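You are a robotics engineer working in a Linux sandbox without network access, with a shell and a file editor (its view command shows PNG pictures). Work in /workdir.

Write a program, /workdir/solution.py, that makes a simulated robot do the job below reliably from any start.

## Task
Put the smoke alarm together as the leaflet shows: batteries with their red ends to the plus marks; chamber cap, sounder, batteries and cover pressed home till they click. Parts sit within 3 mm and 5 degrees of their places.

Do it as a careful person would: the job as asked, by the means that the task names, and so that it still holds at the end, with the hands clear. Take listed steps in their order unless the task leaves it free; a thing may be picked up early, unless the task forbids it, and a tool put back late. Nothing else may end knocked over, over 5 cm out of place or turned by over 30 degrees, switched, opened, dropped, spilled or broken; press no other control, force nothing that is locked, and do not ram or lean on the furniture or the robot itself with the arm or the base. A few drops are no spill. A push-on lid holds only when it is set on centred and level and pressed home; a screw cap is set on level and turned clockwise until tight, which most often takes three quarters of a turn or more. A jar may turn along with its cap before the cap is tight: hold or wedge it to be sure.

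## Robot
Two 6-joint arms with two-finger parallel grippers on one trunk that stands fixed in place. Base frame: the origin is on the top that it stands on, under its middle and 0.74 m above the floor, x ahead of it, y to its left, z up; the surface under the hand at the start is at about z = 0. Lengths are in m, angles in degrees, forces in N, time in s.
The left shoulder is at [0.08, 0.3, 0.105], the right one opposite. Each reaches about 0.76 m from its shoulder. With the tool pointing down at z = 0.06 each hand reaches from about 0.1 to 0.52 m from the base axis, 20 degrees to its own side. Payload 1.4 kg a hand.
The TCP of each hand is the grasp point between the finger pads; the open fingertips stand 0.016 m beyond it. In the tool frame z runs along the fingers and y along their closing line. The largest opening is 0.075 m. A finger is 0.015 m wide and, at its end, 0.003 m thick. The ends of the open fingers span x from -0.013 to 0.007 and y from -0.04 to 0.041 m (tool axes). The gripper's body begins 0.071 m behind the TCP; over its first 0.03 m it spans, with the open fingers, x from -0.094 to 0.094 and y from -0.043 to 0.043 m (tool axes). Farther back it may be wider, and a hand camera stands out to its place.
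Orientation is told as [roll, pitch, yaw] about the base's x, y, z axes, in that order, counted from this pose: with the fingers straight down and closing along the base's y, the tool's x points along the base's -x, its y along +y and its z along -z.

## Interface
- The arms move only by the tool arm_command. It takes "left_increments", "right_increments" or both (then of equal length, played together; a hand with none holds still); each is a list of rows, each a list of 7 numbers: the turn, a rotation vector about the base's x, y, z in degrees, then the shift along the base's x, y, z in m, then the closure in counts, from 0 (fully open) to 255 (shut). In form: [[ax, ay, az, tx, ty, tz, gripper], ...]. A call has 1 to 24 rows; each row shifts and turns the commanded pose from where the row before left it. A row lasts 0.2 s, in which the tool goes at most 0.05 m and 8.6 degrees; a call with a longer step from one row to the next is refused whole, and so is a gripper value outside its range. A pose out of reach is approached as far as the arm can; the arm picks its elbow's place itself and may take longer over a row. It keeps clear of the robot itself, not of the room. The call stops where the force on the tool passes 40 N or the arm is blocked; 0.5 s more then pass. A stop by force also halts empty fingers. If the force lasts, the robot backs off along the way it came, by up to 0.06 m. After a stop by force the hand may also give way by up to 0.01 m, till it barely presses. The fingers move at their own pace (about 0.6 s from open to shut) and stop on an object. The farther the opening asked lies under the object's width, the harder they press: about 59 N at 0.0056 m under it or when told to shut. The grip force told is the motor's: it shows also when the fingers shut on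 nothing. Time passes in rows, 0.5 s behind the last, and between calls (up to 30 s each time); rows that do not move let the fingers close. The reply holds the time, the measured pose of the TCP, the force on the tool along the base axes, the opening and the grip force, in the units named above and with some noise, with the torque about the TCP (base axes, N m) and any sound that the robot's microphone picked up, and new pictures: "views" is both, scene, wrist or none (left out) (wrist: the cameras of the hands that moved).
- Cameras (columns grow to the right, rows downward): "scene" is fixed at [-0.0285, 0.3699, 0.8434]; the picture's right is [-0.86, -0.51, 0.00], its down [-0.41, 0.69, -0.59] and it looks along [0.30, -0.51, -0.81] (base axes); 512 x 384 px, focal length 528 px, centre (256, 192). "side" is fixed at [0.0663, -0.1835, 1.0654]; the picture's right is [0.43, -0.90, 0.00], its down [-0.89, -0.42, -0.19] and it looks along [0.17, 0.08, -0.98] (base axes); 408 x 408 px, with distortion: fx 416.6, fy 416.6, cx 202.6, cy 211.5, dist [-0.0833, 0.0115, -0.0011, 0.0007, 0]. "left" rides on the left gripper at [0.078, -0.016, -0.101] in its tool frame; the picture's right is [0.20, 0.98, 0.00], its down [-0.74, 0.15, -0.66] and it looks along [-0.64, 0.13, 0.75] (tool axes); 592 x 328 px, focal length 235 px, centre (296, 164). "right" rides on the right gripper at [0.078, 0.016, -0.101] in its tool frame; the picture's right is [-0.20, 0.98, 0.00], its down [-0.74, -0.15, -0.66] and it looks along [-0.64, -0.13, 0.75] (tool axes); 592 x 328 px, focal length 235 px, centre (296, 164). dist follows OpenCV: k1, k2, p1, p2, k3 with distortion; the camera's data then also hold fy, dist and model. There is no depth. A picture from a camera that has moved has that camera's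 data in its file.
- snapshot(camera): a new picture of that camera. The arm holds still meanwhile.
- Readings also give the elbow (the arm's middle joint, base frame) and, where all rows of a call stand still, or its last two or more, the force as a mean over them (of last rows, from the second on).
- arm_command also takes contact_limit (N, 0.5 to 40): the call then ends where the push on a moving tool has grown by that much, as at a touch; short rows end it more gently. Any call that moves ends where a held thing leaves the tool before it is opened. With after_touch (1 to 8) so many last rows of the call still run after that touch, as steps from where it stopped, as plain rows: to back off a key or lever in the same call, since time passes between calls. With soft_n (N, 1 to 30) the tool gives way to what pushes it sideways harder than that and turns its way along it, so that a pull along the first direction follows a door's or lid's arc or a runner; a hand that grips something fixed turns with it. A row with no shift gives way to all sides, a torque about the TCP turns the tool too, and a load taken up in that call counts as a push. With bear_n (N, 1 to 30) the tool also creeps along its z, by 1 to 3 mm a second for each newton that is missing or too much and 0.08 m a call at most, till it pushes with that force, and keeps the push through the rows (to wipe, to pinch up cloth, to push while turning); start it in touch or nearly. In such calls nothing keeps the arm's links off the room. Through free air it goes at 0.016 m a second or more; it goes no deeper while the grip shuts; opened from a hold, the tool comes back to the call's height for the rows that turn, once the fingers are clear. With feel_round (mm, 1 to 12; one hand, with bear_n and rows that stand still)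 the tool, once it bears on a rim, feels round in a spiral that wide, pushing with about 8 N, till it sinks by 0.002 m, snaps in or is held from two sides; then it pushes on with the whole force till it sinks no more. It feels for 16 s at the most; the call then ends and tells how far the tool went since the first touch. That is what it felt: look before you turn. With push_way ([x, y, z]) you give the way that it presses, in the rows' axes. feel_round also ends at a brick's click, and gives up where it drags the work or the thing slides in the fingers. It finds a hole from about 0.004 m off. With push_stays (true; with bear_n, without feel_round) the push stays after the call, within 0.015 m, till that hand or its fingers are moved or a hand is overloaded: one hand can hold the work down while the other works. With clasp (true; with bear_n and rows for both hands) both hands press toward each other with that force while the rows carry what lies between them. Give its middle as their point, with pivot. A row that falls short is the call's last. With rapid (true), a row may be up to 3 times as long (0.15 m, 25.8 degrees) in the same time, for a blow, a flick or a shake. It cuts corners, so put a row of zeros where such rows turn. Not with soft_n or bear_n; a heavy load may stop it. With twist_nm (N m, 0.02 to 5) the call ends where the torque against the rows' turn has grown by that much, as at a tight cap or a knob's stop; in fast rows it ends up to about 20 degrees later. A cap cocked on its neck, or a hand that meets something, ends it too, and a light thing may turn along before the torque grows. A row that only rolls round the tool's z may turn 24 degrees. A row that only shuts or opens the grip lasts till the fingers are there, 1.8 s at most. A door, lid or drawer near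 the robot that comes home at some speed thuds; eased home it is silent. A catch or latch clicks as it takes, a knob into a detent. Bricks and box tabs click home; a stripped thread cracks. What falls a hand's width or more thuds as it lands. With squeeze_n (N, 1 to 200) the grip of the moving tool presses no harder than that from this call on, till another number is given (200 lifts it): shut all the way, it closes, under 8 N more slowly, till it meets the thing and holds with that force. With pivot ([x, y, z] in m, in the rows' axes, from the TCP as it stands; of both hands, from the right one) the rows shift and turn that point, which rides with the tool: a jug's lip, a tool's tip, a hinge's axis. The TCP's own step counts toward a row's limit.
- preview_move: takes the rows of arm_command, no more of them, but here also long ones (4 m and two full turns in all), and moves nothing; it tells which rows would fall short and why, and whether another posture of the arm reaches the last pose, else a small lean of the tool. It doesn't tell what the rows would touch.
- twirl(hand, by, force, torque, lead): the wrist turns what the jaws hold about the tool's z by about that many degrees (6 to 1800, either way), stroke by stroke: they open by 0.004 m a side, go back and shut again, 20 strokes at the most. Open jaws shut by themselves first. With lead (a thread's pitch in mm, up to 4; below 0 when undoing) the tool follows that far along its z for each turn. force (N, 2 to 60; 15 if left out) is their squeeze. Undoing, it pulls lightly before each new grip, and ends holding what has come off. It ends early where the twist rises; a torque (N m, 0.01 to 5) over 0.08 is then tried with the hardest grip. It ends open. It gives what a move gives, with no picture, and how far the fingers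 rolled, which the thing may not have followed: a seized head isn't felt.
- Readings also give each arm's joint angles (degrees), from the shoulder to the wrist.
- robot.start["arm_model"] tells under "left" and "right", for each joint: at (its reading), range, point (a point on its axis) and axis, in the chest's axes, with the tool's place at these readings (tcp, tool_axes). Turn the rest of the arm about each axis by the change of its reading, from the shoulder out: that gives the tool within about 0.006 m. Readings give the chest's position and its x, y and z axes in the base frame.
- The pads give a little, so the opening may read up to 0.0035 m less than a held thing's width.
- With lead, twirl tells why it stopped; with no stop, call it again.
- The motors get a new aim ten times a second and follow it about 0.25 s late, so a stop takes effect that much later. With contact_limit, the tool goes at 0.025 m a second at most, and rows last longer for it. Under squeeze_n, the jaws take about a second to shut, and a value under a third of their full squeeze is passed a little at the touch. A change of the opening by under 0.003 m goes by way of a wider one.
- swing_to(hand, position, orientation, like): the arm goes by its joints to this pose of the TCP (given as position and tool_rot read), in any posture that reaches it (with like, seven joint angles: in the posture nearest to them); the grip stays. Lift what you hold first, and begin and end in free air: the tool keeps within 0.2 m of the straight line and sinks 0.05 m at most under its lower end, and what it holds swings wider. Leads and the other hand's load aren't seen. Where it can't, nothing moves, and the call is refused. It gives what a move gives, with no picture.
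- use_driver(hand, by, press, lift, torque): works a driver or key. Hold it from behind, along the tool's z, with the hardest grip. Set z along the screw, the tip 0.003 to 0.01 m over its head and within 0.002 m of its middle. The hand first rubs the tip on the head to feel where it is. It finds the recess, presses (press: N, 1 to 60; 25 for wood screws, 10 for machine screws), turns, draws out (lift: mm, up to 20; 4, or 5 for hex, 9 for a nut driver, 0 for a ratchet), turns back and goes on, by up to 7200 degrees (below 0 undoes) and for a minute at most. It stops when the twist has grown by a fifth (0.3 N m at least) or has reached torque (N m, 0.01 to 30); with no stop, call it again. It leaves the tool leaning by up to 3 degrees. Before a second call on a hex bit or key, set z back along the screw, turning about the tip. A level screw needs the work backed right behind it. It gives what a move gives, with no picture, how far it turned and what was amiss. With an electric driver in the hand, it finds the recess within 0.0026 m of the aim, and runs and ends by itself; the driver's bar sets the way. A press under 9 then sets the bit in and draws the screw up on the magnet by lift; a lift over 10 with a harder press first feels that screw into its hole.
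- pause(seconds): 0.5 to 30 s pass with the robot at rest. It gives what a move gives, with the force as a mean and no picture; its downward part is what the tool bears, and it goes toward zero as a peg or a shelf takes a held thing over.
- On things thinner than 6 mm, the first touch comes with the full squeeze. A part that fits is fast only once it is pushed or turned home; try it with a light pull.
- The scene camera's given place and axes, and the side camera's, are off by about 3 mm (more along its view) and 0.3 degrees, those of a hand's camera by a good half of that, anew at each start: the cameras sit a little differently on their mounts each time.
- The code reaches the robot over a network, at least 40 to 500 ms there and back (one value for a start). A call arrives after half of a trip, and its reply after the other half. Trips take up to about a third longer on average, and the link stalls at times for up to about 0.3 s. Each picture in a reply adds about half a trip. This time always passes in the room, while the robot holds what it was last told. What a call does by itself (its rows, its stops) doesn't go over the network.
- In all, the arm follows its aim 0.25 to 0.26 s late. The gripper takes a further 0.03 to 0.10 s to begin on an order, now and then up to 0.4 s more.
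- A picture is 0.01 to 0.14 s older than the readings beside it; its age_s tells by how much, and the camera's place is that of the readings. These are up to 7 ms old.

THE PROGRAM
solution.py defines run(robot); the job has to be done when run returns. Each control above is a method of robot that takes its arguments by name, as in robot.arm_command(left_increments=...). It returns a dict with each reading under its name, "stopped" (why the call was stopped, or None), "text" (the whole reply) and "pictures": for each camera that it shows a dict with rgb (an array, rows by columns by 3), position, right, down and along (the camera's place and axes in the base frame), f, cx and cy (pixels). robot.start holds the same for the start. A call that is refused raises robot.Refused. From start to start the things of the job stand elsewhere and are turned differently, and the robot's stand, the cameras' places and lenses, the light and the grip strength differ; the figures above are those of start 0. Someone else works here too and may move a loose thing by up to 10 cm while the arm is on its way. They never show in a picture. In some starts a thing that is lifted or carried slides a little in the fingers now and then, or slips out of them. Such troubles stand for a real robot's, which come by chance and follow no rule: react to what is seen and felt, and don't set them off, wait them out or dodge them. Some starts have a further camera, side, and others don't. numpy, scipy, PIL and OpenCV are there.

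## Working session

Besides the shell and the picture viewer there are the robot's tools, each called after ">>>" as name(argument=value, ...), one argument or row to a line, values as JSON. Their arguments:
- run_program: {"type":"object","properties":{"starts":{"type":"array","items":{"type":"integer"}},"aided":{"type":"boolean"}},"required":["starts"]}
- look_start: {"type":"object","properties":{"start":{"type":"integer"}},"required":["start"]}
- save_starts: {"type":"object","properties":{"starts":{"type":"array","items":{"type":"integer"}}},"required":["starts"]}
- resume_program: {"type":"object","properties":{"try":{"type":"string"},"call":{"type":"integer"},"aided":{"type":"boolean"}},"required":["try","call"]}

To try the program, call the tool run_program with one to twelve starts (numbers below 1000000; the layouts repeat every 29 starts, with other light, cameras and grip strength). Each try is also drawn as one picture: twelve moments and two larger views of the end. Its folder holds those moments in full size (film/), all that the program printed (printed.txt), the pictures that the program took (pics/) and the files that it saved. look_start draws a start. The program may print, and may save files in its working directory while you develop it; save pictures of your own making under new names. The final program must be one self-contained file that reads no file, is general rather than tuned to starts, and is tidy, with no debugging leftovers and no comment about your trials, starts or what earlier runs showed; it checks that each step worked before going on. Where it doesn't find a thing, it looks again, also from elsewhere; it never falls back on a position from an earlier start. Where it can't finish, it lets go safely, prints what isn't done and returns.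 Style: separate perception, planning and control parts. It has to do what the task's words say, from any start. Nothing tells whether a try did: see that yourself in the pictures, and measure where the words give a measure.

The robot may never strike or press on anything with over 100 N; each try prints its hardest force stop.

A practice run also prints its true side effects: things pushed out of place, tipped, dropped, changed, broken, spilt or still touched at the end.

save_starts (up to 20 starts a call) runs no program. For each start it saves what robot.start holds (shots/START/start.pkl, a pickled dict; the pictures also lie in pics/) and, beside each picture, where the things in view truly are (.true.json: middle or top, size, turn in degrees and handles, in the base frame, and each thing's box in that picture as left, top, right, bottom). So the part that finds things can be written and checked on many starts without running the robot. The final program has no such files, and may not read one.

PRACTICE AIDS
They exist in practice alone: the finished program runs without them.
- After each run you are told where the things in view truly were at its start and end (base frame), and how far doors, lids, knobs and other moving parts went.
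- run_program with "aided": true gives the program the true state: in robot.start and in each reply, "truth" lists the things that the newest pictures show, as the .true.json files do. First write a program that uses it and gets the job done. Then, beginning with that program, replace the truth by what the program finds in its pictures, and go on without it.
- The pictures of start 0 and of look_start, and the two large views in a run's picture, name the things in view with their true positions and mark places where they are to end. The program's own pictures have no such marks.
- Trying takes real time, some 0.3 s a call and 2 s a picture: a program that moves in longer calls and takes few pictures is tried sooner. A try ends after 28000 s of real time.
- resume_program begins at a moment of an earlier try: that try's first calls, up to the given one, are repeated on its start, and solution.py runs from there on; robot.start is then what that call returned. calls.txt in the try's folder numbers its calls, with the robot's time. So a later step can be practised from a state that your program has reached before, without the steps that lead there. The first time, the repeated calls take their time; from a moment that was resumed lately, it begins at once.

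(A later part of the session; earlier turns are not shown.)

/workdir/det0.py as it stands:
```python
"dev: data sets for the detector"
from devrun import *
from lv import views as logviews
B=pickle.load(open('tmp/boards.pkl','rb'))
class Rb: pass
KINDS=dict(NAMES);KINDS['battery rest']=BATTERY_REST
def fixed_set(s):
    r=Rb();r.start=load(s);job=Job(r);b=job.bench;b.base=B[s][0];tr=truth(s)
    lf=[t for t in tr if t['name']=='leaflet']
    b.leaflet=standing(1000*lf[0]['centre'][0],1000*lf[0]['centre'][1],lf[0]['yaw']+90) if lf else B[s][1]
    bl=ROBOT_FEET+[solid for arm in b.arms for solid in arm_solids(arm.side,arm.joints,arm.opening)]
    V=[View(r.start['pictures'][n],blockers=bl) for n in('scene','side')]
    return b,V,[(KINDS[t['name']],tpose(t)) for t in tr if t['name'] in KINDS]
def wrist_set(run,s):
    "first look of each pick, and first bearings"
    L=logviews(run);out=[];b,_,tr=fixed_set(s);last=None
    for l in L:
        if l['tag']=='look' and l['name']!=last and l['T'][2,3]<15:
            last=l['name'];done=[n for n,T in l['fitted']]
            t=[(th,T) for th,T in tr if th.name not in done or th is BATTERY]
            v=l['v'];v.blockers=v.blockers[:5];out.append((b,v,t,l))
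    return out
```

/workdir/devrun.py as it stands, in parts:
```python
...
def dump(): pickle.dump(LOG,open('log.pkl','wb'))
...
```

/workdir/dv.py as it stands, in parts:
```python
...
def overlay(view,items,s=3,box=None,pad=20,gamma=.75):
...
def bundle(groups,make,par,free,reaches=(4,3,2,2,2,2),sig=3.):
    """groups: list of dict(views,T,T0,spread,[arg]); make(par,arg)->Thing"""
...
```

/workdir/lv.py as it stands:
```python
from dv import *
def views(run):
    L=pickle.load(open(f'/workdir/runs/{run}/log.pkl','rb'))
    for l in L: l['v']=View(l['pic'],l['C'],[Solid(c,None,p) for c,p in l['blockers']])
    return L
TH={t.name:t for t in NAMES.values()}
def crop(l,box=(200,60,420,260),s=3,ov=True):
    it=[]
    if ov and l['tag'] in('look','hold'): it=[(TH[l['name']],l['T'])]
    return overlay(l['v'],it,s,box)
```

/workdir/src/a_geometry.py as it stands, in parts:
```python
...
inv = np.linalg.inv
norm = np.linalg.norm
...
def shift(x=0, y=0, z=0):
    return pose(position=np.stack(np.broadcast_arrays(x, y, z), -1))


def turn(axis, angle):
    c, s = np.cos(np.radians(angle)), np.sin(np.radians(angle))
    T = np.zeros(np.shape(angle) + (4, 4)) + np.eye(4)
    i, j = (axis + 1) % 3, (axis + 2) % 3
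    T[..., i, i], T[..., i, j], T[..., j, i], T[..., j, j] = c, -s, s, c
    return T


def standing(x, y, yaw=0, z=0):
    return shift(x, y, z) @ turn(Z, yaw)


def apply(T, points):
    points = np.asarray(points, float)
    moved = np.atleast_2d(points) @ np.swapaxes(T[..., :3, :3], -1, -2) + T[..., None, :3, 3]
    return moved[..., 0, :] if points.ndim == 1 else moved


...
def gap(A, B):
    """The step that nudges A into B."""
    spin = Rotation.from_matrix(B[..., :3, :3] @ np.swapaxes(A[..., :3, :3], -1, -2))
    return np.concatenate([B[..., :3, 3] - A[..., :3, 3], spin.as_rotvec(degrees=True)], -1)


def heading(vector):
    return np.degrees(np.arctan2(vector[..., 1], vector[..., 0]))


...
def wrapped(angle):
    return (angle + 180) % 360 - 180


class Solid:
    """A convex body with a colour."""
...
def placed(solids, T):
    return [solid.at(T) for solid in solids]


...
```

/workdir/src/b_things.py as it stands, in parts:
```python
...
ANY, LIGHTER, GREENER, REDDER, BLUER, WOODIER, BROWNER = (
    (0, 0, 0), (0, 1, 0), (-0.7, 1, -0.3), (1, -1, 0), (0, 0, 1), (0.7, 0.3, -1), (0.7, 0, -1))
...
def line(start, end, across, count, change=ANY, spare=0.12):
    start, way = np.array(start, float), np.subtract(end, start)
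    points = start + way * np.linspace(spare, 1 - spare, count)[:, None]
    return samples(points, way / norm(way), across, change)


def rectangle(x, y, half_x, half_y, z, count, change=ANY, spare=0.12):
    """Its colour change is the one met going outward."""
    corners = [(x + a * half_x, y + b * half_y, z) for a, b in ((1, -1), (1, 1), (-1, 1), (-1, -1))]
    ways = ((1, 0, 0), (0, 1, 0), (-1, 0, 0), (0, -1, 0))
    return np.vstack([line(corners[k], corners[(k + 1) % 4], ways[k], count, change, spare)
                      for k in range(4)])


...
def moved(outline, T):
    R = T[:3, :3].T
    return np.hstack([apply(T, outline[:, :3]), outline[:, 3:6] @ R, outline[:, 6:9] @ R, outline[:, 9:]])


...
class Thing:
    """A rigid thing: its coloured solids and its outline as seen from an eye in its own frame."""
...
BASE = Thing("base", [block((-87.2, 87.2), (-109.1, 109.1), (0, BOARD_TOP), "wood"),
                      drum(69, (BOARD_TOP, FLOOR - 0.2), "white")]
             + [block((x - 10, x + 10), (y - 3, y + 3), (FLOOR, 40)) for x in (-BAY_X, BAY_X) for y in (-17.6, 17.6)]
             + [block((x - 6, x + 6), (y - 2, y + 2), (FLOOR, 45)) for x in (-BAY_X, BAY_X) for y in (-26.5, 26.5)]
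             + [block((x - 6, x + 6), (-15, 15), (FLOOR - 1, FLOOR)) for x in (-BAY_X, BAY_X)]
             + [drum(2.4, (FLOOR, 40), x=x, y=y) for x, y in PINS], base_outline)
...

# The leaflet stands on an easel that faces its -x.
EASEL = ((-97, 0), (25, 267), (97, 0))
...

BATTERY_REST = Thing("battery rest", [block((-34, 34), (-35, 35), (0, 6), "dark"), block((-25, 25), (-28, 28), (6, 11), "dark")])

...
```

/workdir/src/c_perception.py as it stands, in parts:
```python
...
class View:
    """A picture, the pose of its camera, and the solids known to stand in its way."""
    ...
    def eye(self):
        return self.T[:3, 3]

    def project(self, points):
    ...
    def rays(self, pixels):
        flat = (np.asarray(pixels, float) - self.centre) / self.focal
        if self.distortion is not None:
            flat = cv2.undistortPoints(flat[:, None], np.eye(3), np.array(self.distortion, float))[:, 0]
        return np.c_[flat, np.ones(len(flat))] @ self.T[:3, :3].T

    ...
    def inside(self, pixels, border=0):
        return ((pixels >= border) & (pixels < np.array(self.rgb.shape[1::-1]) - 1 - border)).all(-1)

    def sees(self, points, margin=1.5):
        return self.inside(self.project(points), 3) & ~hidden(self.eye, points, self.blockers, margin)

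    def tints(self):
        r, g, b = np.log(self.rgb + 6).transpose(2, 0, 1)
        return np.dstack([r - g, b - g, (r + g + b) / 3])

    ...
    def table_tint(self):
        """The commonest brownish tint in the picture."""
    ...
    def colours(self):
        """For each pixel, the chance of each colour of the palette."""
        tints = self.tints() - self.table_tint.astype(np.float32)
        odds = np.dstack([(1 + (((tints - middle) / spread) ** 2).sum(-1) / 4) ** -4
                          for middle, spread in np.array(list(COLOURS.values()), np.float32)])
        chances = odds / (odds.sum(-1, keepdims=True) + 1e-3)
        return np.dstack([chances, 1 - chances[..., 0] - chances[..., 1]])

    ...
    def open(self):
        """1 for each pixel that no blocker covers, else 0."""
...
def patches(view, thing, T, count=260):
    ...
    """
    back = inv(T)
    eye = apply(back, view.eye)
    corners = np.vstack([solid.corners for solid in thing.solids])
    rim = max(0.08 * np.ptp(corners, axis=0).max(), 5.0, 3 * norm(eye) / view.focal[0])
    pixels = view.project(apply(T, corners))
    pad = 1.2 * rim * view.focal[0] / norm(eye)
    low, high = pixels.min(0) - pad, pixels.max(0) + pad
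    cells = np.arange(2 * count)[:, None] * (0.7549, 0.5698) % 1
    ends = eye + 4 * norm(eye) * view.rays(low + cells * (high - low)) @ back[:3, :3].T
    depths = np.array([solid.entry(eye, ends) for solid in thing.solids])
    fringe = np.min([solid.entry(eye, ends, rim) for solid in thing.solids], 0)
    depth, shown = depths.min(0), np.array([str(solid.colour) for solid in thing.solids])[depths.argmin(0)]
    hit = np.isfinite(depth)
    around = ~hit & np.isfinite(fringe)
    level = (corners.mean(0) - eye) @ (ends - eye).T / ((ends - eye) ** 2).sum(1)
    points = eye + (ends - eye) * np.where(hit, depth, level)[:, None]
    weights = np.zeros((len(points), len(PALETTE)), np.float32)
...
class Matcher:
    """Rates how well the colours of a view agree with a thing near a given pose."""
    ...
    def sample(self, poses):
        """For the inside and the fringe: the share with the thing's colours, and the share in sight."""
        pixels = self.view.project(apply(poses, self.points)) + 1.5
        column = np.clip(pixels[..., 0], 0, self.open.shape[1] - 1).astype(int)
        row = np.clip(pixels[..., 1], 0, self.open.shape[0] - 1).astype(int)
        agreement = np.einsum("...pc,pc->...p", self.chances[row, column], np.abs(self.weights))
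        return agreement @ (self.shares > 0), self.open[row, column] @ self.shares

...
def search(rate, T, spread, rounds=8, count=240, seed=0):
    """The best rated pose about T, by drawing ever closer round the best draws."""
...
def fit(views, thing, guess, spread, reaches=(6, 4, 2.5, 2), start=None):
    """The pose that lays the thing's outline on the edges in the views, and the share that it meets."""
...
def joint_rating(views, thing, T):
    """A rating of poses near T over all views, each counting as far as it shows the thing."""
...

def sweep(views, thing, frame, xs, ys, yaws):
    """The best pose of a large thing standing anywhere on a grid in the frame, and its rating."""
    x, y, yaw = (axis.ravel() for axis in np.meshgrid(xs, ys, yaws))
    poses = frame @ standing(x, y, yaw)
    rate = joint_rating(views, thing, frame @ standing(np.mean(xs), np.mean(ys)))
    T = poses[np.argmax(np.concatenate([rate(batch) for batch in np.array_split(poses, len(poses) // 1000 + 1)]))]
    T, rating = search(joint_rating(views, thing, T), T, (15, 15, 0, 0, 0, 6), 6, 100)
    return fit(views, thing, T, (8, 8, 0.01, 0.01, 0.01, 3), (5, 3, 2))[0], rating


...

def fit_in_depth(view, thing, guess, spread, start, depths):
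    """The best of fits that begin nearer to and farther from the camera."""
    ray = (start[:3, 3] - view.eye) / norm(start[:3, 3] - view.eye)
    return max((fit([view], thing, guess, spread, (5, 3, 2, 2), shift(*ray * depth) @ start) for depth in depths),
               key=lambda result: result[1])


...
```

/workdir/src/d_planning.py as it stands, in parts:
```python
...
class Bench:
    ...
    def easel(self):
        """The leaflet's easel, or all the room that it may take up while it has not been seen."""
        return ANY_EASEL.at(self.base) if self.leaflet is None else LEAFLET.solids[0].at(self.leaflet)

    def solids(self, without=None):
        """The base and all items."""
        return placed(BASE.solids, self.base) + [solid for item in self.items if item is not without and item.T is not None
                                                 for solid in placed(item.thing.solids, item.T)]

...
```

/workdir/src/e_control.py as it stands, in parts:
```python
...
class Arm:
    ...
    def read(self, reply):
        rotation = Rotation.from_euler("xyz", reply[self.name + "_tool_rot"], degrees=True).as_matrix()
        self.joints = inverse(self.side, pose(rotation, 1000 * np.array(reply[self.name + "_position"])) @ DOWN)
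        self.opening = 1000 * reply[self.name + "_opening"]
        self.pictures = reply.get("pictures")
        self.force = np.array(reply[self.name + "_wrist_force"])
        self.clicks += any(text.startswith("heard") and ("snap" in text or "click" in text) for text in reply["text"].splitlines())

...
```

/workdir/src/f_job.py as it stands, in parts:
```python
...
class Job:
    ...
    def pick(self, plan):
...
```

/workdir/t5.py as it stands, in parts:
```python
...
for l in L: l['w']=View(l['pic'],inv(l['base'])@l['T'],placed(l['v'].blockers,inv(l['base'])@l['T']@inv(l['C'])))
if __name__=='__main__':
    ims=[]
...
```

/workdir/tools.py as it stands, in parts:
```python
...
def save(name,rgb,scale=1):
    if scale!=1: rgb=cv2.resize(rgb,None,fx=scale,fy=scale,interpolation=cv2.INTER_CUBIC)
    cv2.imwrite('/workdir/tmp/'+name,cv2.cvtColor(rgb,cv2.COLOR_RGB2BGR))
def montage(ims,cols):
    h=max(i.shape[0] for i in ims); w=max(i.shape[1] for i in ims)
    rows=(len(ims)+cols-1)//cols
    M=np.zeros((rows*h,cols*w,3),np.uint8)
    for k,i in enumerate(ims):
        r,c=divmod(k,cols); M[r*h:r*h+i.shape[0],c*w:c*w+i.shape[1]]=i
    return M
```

View /workdir/tmp/a.png

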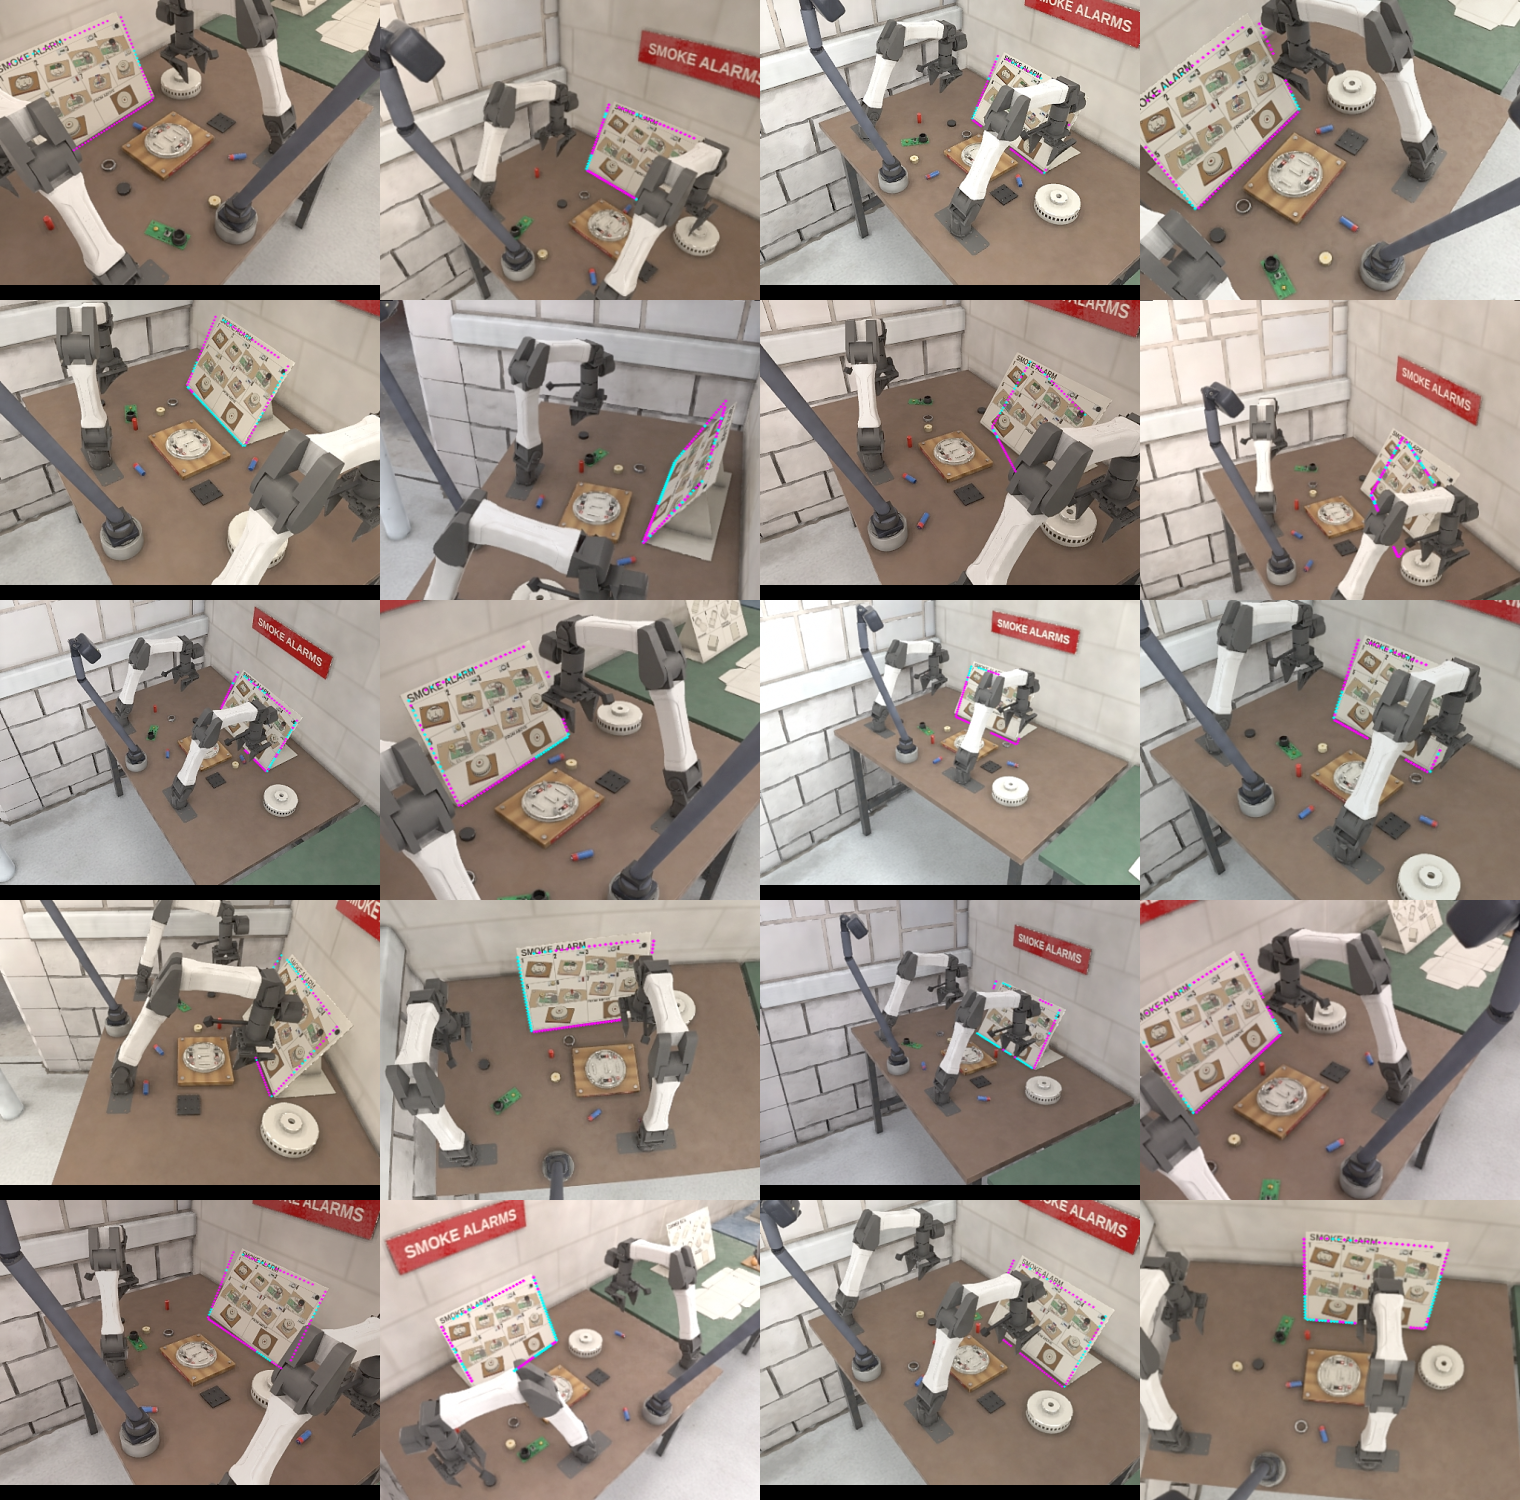

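```bash
cd /workdir; cat > t7.py <<'E'
from det0 import *
G=[]
for s in range(40):
    if s%29 in (5,7,26): continue
    b,V,_=fixed_set(s)
    for v in V:
        v.blockers+=placed(BASE.solids,b.base)
        G.append(dict(views=[v],T0=b.leaflet,T=b.leaflet,spread=np.array([3,3,3,.3,.3,.5])))
def make(p,arg):
    f,fz,r,rz,w=p['f'],p['fz'],p['r'],p['rz'],p['w']
    return Thing('l',[],lambda eye:np.vstack([line((f,-w,fz),(f,w,fz),(1,0,2),40,LIGHTER,.02),line((r,-w,rz),(r,w,rz),(1,0,2),20)]+[line((f,y*w,fz),(r,y*w,rz),(0,-y,0),24,LIGHTER,spare=.02) for y in(-1,1)]))
p=bundle(G,make,dict(f=-97,fz=0,r=25,rz=275,w=210),['f','fz','r','rz','w'],(8,6,4,3,3,2,2),20)
th=make(p,None)
save('a.png',montage([overlay(g['views'][0],[(th,g['T'])],2,'auto',10)[:500,:600] for g in G[2:26:2]],4))
E
rm -f tmp/a.png; python3 t7.py
```

```text
8 med 1.014 share 0.38
6 med 0.612 share 0.51
4 med 0.299 share 0.66
3 med 0.177 share 0.77
3 med 0.121 share 0.82
2 med 0.081 share 0.84
2 med 0.079 share 0.84
f=-96.38(0.48), fz=5.38(0.63), r=50.74(0.58), rz=259.96(0.54), w=210.44(0.15)
```

View /workdir/tmp/a.png

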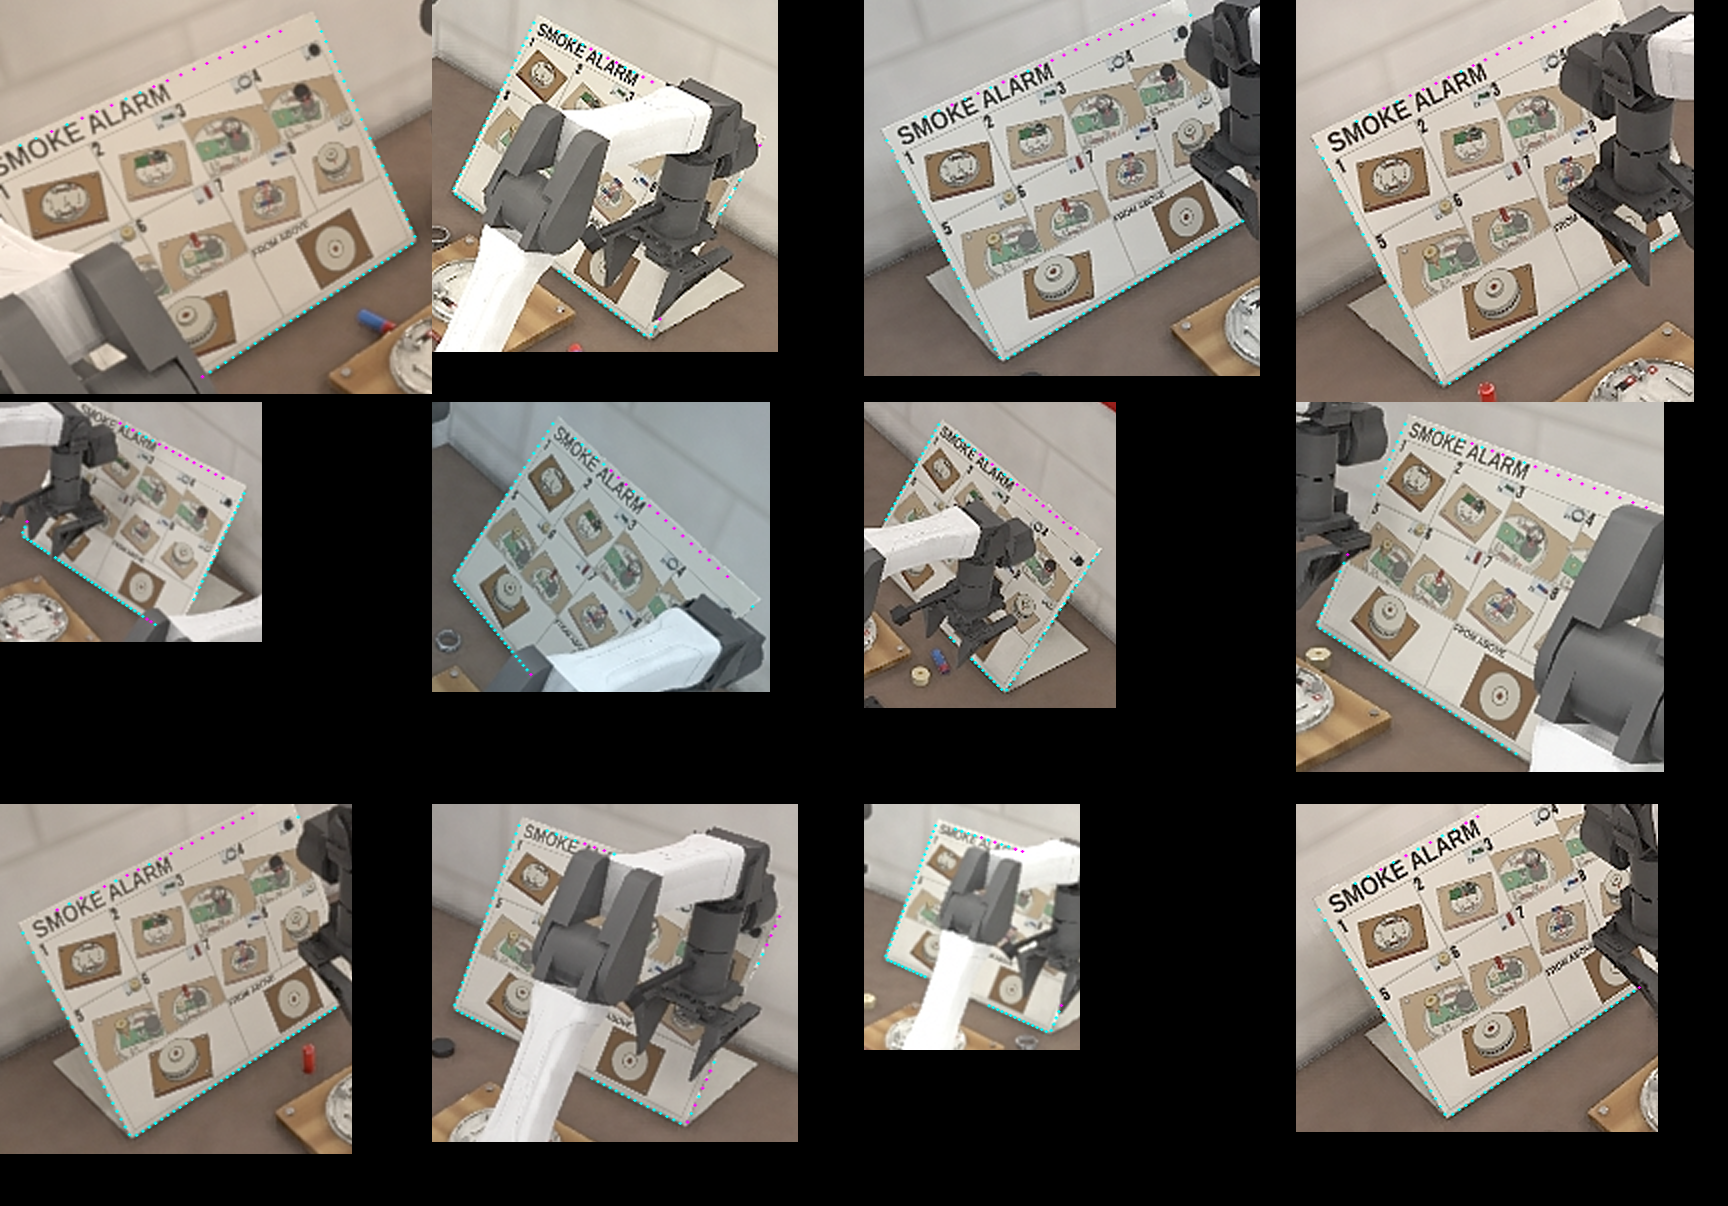

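```bash
cd /workdir; python3 - <<'E'
import re
p='src/b_things.py';s=open(p).read()
a=s.index("# The leaflet stands on an easel");b=s.index("BATTERY_REST =")
s=s[:a]+'''# The leaflet leans on an easel that faces its -x. The sheet's own x runs up its slope.
SHEET = shift(-96.4, 0, 5.4) @ turn(Y, -60)


def leaflet_outline(eye):
    return moved(np.vstack([line((0, -210.4, 0), (0, 210.4, 0), (1, 0, 0), 40, LIGHTER, 0.02)]
                           + [line((0, y, 0), (297, y, 0), (0, -y / 210, 0), 24, LIGHTER, 0.02) for y in (-210.4, 210.4)]), SHEET)


LEAFLET = Thing("leaflet", [Solid([(x, y, z) for y in (-210, 210) for x, z in ((-96, 0), (-96, 5), (54, 265), (97, 0))])],
                leaflet_outline)

'''+s[b:]
open(p,'w').write(s)
E
cat > t7.py <<'E'
from det0 import *
ims=[]
v_,u_=np.mgrid[330:-50:-1,250:-250:-1]
P=np.c_[np.maximum(v_.ravel(),0),u_.ravel(),0*u_.ravel()].astype(float);P=apply(SHEET,P);neg=v_.ravel()<0;P[neg]=np.c_[-96+v_.ravel()[neg],u_.ravel()[neg],0*u_.ravel()[neg]]
for s in (1,2,3,4,9,12,20,21,22):
    b,V,_=fixed_set(s)
    v=max(V,key=lambda v:v.sees(apply(b.leaflet,P[::97])).mean()*v.focal[0]/norm(v.eye-b.leaflet[:3,3]))
    T,sh=fit([v],LEAFLET,b.leaflet,(3,3,3,.3,.3,.5),(4,3,2))
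    ims.append(cv2.remap(v.picture['rgb'],v.project(apply(T,P)).reshape(380,500,2).astype(np.float32),None,cv2.INTER_CUBIC))
save('a.png',montage(ims,3))
E
rm -f tmp/a.png; python3 t7.py
```

```text
(no output)
```

View /workdir/tmp/a.png

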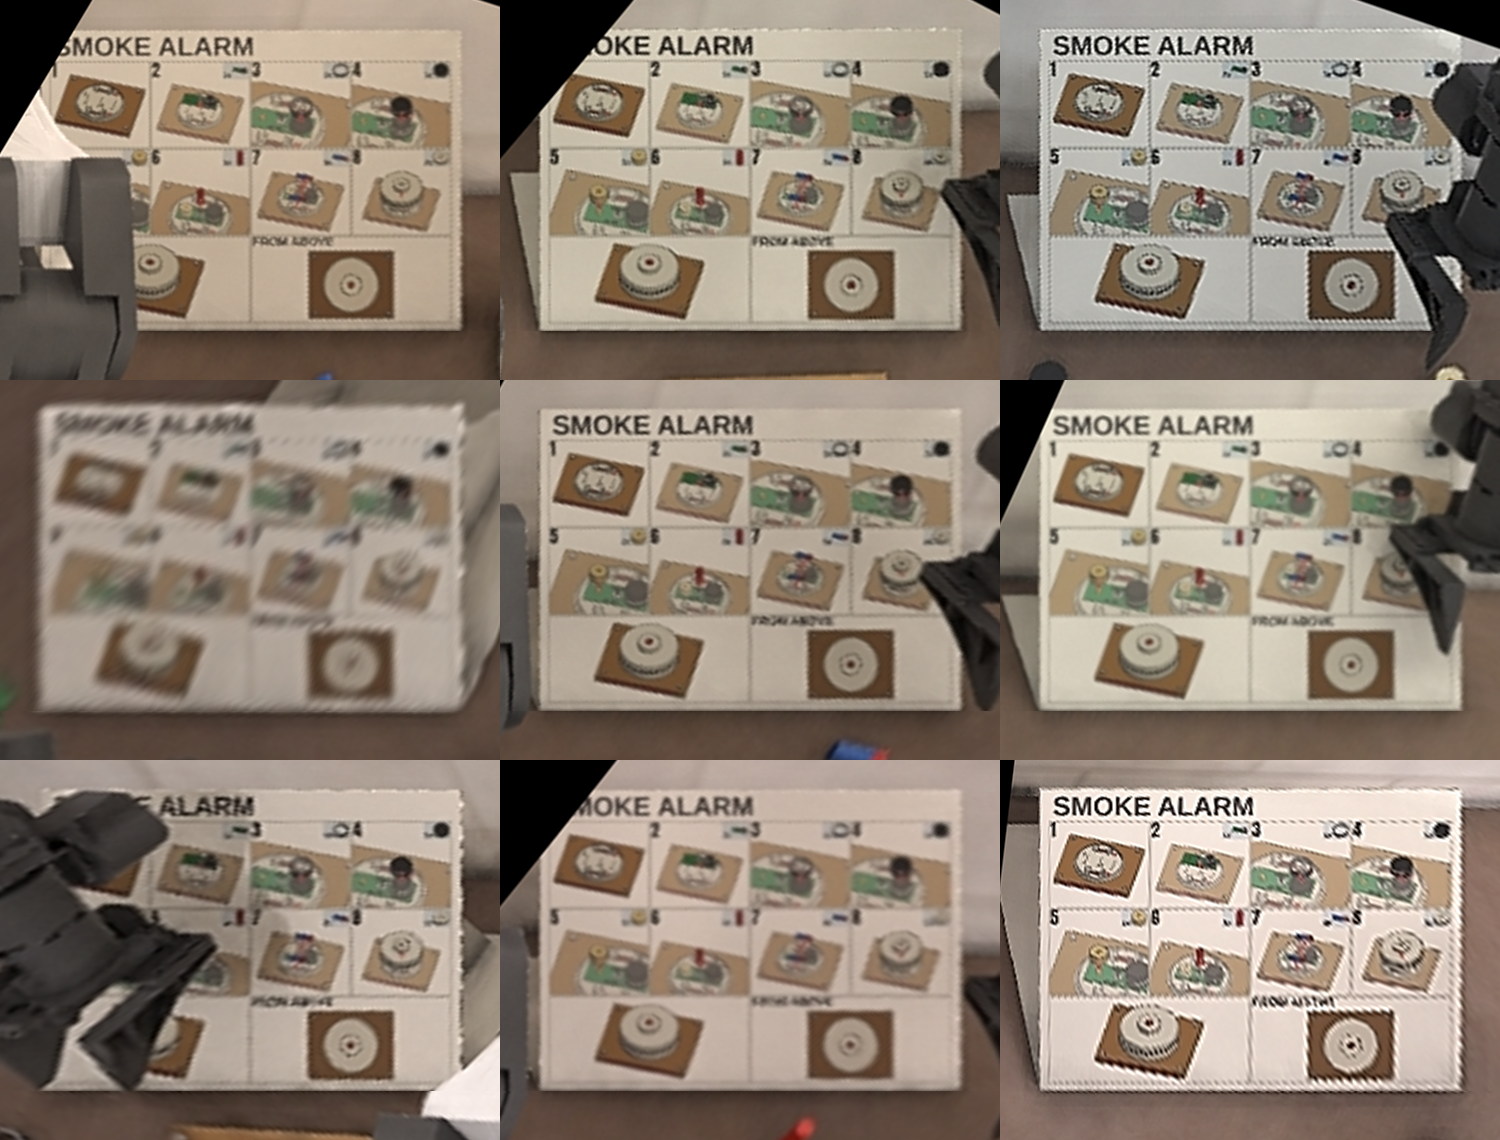

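```bash
cd /workdir; python3 - <<'E'
p='src/b_things.py';s=open(p).read()
s=s.replace('''BATTERY_REST =''','''# Fields on the sheet: from and to along x, from and to along y, and whether they are light or dark.
PRINT = ((2, 9, -205, 205, 1), (12, 85, 162, 205, 1), (12, 75, -52, 40, 1), (12, 85, -205, -150, 1), (275, 292, -205, -15, 1),
         (14, 76, -141, -60, -1), (18, 72, 60, 140, -1), (200, 248, 110, 185, -1), (186, 228, -198, -4, -1),
         (98, 138, 4, 196, -1), (-8, -30, -205, -70, -1), (-8, -30, -70, 70, -1), (-8, -30, 70, 205, -1))

BATTERY_REST =''')
open(p,'w').write(s)
p='src/c_perception.py';s=open(p).read()
a=s.index("def sweep(");b=s.index("def fit_in_depth")
s=s[:a]+'''def scattered(low, high, count):
    """Points spread evenly over a rectangle."""
    return low + np.subtract(high, low) * (np.arange(1, count + 1)[:, None] * (0.7549, 0.5698) % 1)


def print_rating(views):
    """A rating of poses of the leaflet: how well its light and dark fields go with the brightness seen."""
    points = np.vstack([scattered((x0, y0), (x1, y1), 24) for x0, x1, y0, y1, _ in PRINT])
    points = np.maximum(apply(SHEET, np.c_[points, np.zeros(len(points))]), (-999, -999, 0))
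    shades = np.repeat([field[-1] for field in PRINT], 24)
    maps = [np.dstack([np.clip(view.tints()[..., 2] - view.table_tint[2], -0.1, 1), view.open]) for view in views]

    def rate(poses):
        total, in_sight = 0, 0
        for view, levels in zip(views, maps):
            light, seen = np.moveaxis(view.pick(levels, apply(poses, points)), -1, 0)
            count = seen.sum(-1, keepdims=True) + 1e-6
            a, b = (seen * (each - (seen * each).sum(-1, keepdims=True) / count) for each in (light, shades))
            total += (a * b).sum(-1) / np.sqrt(((a * a).sum(-1) + 0.5) * ((b * b).sum(-1) + 20)) * seen.mean(-1)
            in_sight += seen.mean(-1)
        return total / np.maximum(in_sight, 0.5)

    return rate


def sweep(rate, frame, xs, ys, yaws):
    """The best rated pose among those standing on a grid in the frame."""
    x, y, yaw = (axis.ravel() for axis in np.meshgrid(xs, ys, yaws))
    poses = frame @ standing(x, y, yaw)
    return poses[np.argmax(np.concatenate([rate(batch) for batch in np.array_split(poses, len(poses) // 1000 + 1)]))]


def find_base(views):
    T = sweep(joint_rating(views, BASE, standing(320, 0)), np.eye(4),
              np.arange(120, 521, 20), np.arange(-440, 441, 20), np.arange(-75, 91, 15))
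    T, rating = search(joint_rating(views, BASE, T), T, (15, 15, 0, 0, 0, 6), 6, 100)
    return fit(views, BASE, T, (8, 8, 0.01, 0.01, 0.01, 3), (5, 3, 2))[0] if rating > 0.35 else None


def find_leaflet(views, base):
    rate = print_rating(views)
    T = sweep(rate, base, np.arange(200, 361, 10), np.arange(-240, 241, 12), np.arange(-24, 25, 4))
    T, rating = search(rate, T, (10, 10, 0, 0, 0, 4), 6, 100)
    return fit(views, LEAFLET, T, (4, 4, 0.01, 0.01, 0.01, 2), (4, 3, 2))[0], rating


'''+s[b:]
s=s.replace('''    def sees(self, points, margin=1.5):''','''    def pick(self, image, points):
        """The values of an image of this view at the points; zero outside it."""
        pixels = self.project(points)
        column, row = np.moveaxis(np.clip(pixels + 0.5, 0, np.array(image.shape[1::-1]) - 1).astype(int), -1, 0)
        return image[row, column] * self.inside(pixels)[..., None]

    def sees(self, points, margin=1.5):''')
s=s.replace('''    cells = np.arange(2 * count)[:, None] * (0.7549, 0.5698) % 1
    ends = eye + 4 * norm(eye) * view.rays(low + cells * (high - low)) @ back[:3, :3].T''','''    ends = eye + 4 * norm(eye) * view.rays(scattered(low, high, 2 * count)) @ back[:3, :3].T''')
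open(p,'w').write(s)
E
cat > t7.py <<'E'
from det0 import *
for s in range(40):
    b,V,_=fixed_set(s);t0=time.time();o=[]
    for v in V: v.blockers+=placed(BASE.solids,b.base)
    for W in (V,V[:1],V[1:]):
        T,r=find_leaflet(W,b.base);g=gap(np.eye(4),inv(b.leaflet)@T)[[0,1,5]];o.append('%s %.2f'%(g.round(),r))
    print(s,*o,'%.1f'%(time.time()-t0),sep='  |  ')
E
python3 t7.py
```

```text
0  |  [-3.  3. -0.] 0.74  |  [-6.  5.  0.] 0.72  |  [-2.  3. -0.] 0.78  |  4.0
1  |  [ 2. -8.  0.] 0.75  |  [ 2. -9.  0.] 0.75  |  [ 1. -0.  0.] 0.81  |  4.0
2  |  [ 1. -0.  0.] 0.79  |  [5. 2. 1.] 0.77  |  [0. 0. 0.] 0.80  |  3.6
3  |  [-6.  1.  0.] 0.76  |  [-8.  1. -1.] 0.73  |  [ -3. -16.  -1.] 0.66  |  3.6
4  |  [ 3. -3. -0.] 0.69  |  [-10.   1.  -0.] 0.77  |  [ 4. -1. -0.] 0.79  |  3.6
5  |  [-2.  5. -0.] 0.80  |  [-3.  4. -0.] 0.76  |  [-1.  2. -0.] 0.81  |  3.6
6  |  [-2. -1.  0.] 0.61  |  [-18.  -9.   0.] 0.74  |  [-1. -1.  0.] 0.74  |  3.5
7  |  [22. 80. 19.] 0.74  |  [22. 79. 19.] 0.78  |  [24. 84. 19.] 0.69  |  4.0
8  |  [1. 6. 1.] 0.74  |  [0. 6. 0.] 0.69  |  [ 2. -1. -0.] 0.82  |  4.0
9  |  [-0.  2. -0.] 0.79  |  [-45.  15.  17.] 0.56  |  [-2.  3. -1.] 0.80  |  3.9
10  |  [-3.  4. -0.] 0.73  |  [-3.  3. -0.] 0.68  |  [-2.  3. -0.] 0.71  |  3.8
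11  |  [ 1. -1. -1.] 0.73  |  [ 5. -2. -0.] 0.75  |  [-1.  4. -0.] 0.73  |  3.8
12  |  [ 1. -1. -0.] 0.79  |  [ 1.  5. -0.] 0.77  |  [ 1. -1. -0.] 0.82  |  3.8
13  |  [15. 10.  0.] 0.71  |  [17. 29. -0.] 0.77  |  [ 4.  5. -1.] 0.79  |  3.7
14  |  [11. -2.  0.] 0.76  |  [11.  6. -0.] 0.73  |  [ 0. -5.  0.] 0.80  |  3.9
15  |  [-3. -4. -0.] 0.71  |  [ 7. 15.  1.] 0.71  |  [-3. -4. -0.] 0.83  |  4.4
16  |  [-1. -2.  1.] 0.77  |  [-0. -6.  0.] 0.78  |  [-3. -1.  0.] 0.78  |  4.5
17  |  [ 4. -2.  2.] 0.76  |  [ 7. -5.  0.] 0.70  |  [1. 0. 0.] 0.78  |  4.6
18  |  [-1. -7. -0.] 0.75  |  [  3. -18.   3.] 0.76  |  [-0. -2. -0.] 0.77  |  5.1
19  |  [1. 0. 0.] 0.78  |  [1. 4. 0.] 0.74  |  [2. 0. 0.] 0.83  |  4.2
20  |  [-5. -1.  0.] 0.79  |  [-4.  1.  0.] 0.82  |  [-6. -3.  0.] 0.78  |  4.1
21  |  [ 1. -1. -0.] 0.79  |  [ -7. -14.  -0.] 0.85  |  [ 1. -1. -0.] 0.79  |  4.3
22  |  [3. 2. 0.] 0.78  |  [3. 2. 0.] 0.76  |  [ 2.  2. -0.] 0.79  |  4.5
23  |  [ 4. -0.  0.] 0.74  |  [-8.  2.  0.] 0.78  |  [ 5. -0.  0.] 0.78  |  3.6
24  |  [  0. -10.  -0.] 0.70  |  [-1. -8. -0.] 0.76  |  [-52. -25.  22.] 0.44  |  3.4
25  |  [ 1. -2.  0.] 0.79  |  [-5. 10.  1.] 0.68  |  [ 1. -3.  0.] 0.81  |  3.9
26  |  [ 1.  1. -4.] 0.70  |  [ 3.  6. -4.] 0.76  |  [ 5. -2. -5.] 0.72  |  3.5
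27  |  [-6.  6.  0.] 0.69  |  [-7.  6.  0.] 0.79  |  [-3. -4.  0.] 0.64  |  3.7
28  |  [2. 0. 1.] 0.80  |  [ 1. -7.  0.] 0.82  |  [ 0.  1. -0.] 0.81  |  4.2
29  |  [ 6.  4. -0.] 0.77  |  [ 6. -1. -0.] 0.73  |  [6. 5. 0.] 0.79  |  4.2
30  |  [ 1. -3. -1.] 0.73  |  [ 3. -5. -0.] 0.70  |  [-2. -3.  0.] 0.79  |  3.8
31  |  [1. 1. 1.] 0.76  |  [-2. -4.  0.] 0.74  |  [1. 1. 1.] 0.78  |  4.3
32  |  [ 3.  0. -0.] 0.76  |  [ 5. -0. -0.] 0.74  |  [ 2. -1. -0.] 0.76  |  3.8
33  |  [-2. -3.  1.] 0.69  |  [12. -0. -0.] 0.78  |  [-6. -2. -0.] 0.81  |  3.7
34  |  [-4.  2.  1.] 0.76  |  [-5. 11.  1.] 0.79  |  [-13.  -4.   1.] 0.80  |  3.7
35  |  [ 6. -1. -1.] 0.73  |  [ 9. -8. -0.] 0.67  |  [ 2. -0.  0.] 0.81  |  3.7
36  |  [59.  9. 26.] 0.56  |  [57. 10. 25.] 0.67  |  [66. 10. 26.] 0.66  |  4.1
37  |  [4. 0. 0.] 0.76  |  [ 1. -2.  0.] 0.70  |  [4. 0. 0.] 0.81  |  3.9
38  |  [1. 1. 0.] 0.73  |  [ 1. -0. -0.] 0.74  |  [ 4. 14.  0.] 0.81  |  4.5
39  |  [-7.  5.  0.] 0.65  |  [-7.  5.  0.] 0.65  |  [  5. 188.  21.] 0.50  |  4.1
```

```bash
cd /workdir; cat > t7.py <<'E'
from det0 import *
for s in range(40):
    if s%29 in(5,7,26):
        b,V,_=fixed_set(s)
        for v in V: v.blockers+=placed(BASE.solids,b.base)
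        B[s]=(B[s][0],find_leaflet(V,b.base)[0]);T=inv(b.base)@B[s][1];print(s,T[:2,3],heading(T[:3,0]))
pickle.dump(B,open('tmp/boards.pkl','wb'))
E
python3 t7.py
cat > det1.py <<'E'
from det0 import *
MAIN={CIRCUIT:('green',26),SCREEN:('dark',19),CAP:('dark',19),SOUNDER:('cream',15),PLUNGER:('red',11),BATTERY:('blue',12),COVER:('white',65),BATTERY_REST:('dark',38)}
STEP=4
def grid(base):
    x,y=np.mgrid[-370:400:STEP,-580:581:STEP];return apply(base,np.c_[x.ravel(),y.ravel(),0*x.ravel()]).reshape(*x.shape,3)
def proposals(view,thing,G,count=4):
    colour,size=MAIN[thing];h=max(s.corners[:,2].max() for s in thing.solids)
    im=cv2.blur(view.colours[...,PALETTE.index(colour)]*view.open,(2,2) )[...,None] if 0 else (view.colours[...,PALETTE.index(colour)]*view.open)[...,None]
    level=view.pick(im,G+(0,0,h*(0.1 if thing is CIRCUIT else .65)))[...,0].astype(np.float32)
    r=cv2.GaussianBlur(level,None,size/STEP*.6)-cv2.GaussianBlur(level,None,size/STEP*1.5)
    k=int(size/STEP)*2+1
    pk=(r==cv2.dilate(r,np.ones((k,k))))&(r>.04)
    o=np.argsort(-r[pk])[:count];return G[pk][o],r[pk][o]
def examine(view,thing,p):
    rnd=getattr(thing,'round',False)
    T=standing(p[0],p[1])
    if not rnd:
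        m=Matcher(view,thing,T);poses=T@turn(Z,np.arange(0,360,15))@shift(y=-8 if thing in(CIRCUIT,BATTERY) else 0)
        T=poses[np.argmax(m.rating(poses)[0])]
    sz=MAIN[thing][1]
    m=Matcher(view,thing,T)
    T,r=search(lambda P:(lambda a,b:a*np.minimum(b/.5,1))(*m.rating(P)),T,(sz/3,sz/3,0,0,0,0 if rnd else 12),4,60)
    return T,m
def features(view,thing,T):
    m=Matcher(view,thing,T);col,seen=m.sample(T);a,f=col/np.maximum(seen,.2)
    P=apply(T,m.points);fr=m.shares[:,1]>0;ins=m.shares[:,0]>0
    op=view.pick(view.open[...,None],P)[:,0]
    tab=view.pick(view.colours,P)[:,0];lum=view.pick(view.tints(),P)-view.table_tint
    w=lambda x,k:(x*op)[k].sum()/max(op[k].sum(),1)
    li=lum[ins&(op>0),2] if (ins&(op>0)).sum()>3 else np.zeros(3);lo=w(lum[:,2],fr)
    sh=fit([view],thing,T,(3,3,3,.5,.5,5),(3,2,2))[1] if thing.outline else 0
    return [a,f,w(tab,fr),seen.min(),view.focal[0]/norm(view.eye-T[:3,3]),np.percentile(li,15)-lo,np.percentile(li,85)-lo,sh]
def aligned(v,base):
    v.blockers=list(v.blockers)
    T,sh=fit([v],BASE,base,(8,8,.01,.01,.01,.3),(5,3,2))
    return View(v.picture,shift(*(base-T)[:3,3])@v.T if sh>.5 else v.T,v.blockers)
def sets():
    for s in range(40):
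        b,V,tr=fixed_set(s)
        for v in V: yield s,b,aligned(v,b.base),tr
    for run,s in (('018_start10',10),('018_start0',0),('018_start20',20),('018_start25',25)):
        for b,v,t,l in wrist_set(run,s): yield 100+s,b,v,t
if __name__=='__main__':
  D=[];t0=time.time()
  for s,b,v,tr in sets():
    v.blockers=v.blockers+ROBOT_FEET*(s>99)+placed(BASE.solids[:2],b.base)+[b.easel()]+placed(WALLS,b.base);G=grid(b.base)
    for th in MAIN:
        true=[T for t,T in tr if t is th];hit=[0]*len(true)
        for p,r in zip(*proposals(v,th,G)):
            T,m=examine(v,th,p);e=[norm((T-U)[:2,3]) for U in true] or [999];k=np.argmin(e)
            near_=min(((norm((T-U)[:2,3]),t.name) for t,U in tr),default=(999,''))
            px=v.project(T[:3,3]+(0,0,5));sc=v.focal[0]/norm(v.eye-T[:3,3]);n=int(sc*MAIN[th][1]*5)+6
            crop=cv2.resize(cv2.getRectSubPix(v.picture['rgb'],(n,n),tuple(map(float,px))),(80,80),interpolation=cv2.INTER_CUBIC)
            D.append(dict(s=s,th=th.name,e=e[k],yaw=wrapped(heading(T[:3,0])-heading(true[k][:3,0])) if true else 0,r=r,f=features(v,th,T),near=near_,crop=crop))
            if e[k]<25: hit[k]=1
        for U,h in zip(true,hit):
            if not h: D.append(dict(s=s,th=th.name,miss=Matcher(v,th,U).visible.min() if v.inside(v.project(U[:3,3])) else 0))
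  pickle.dump(D,open('tmp/det.pkl','wb'));print(time.time()-t0)
E
python3 det1.py
```

```text
5 [273.11 118.22] -5.573796977497844
7 [293.   -74.61] 0.7980181275884903
26 [304.62   0.48] -0.3409267470611626
34 [274.76 108.65] -5.970806289388666
36 [293.36 -76.36] 1.0480970391862783
203.31728863716125
```

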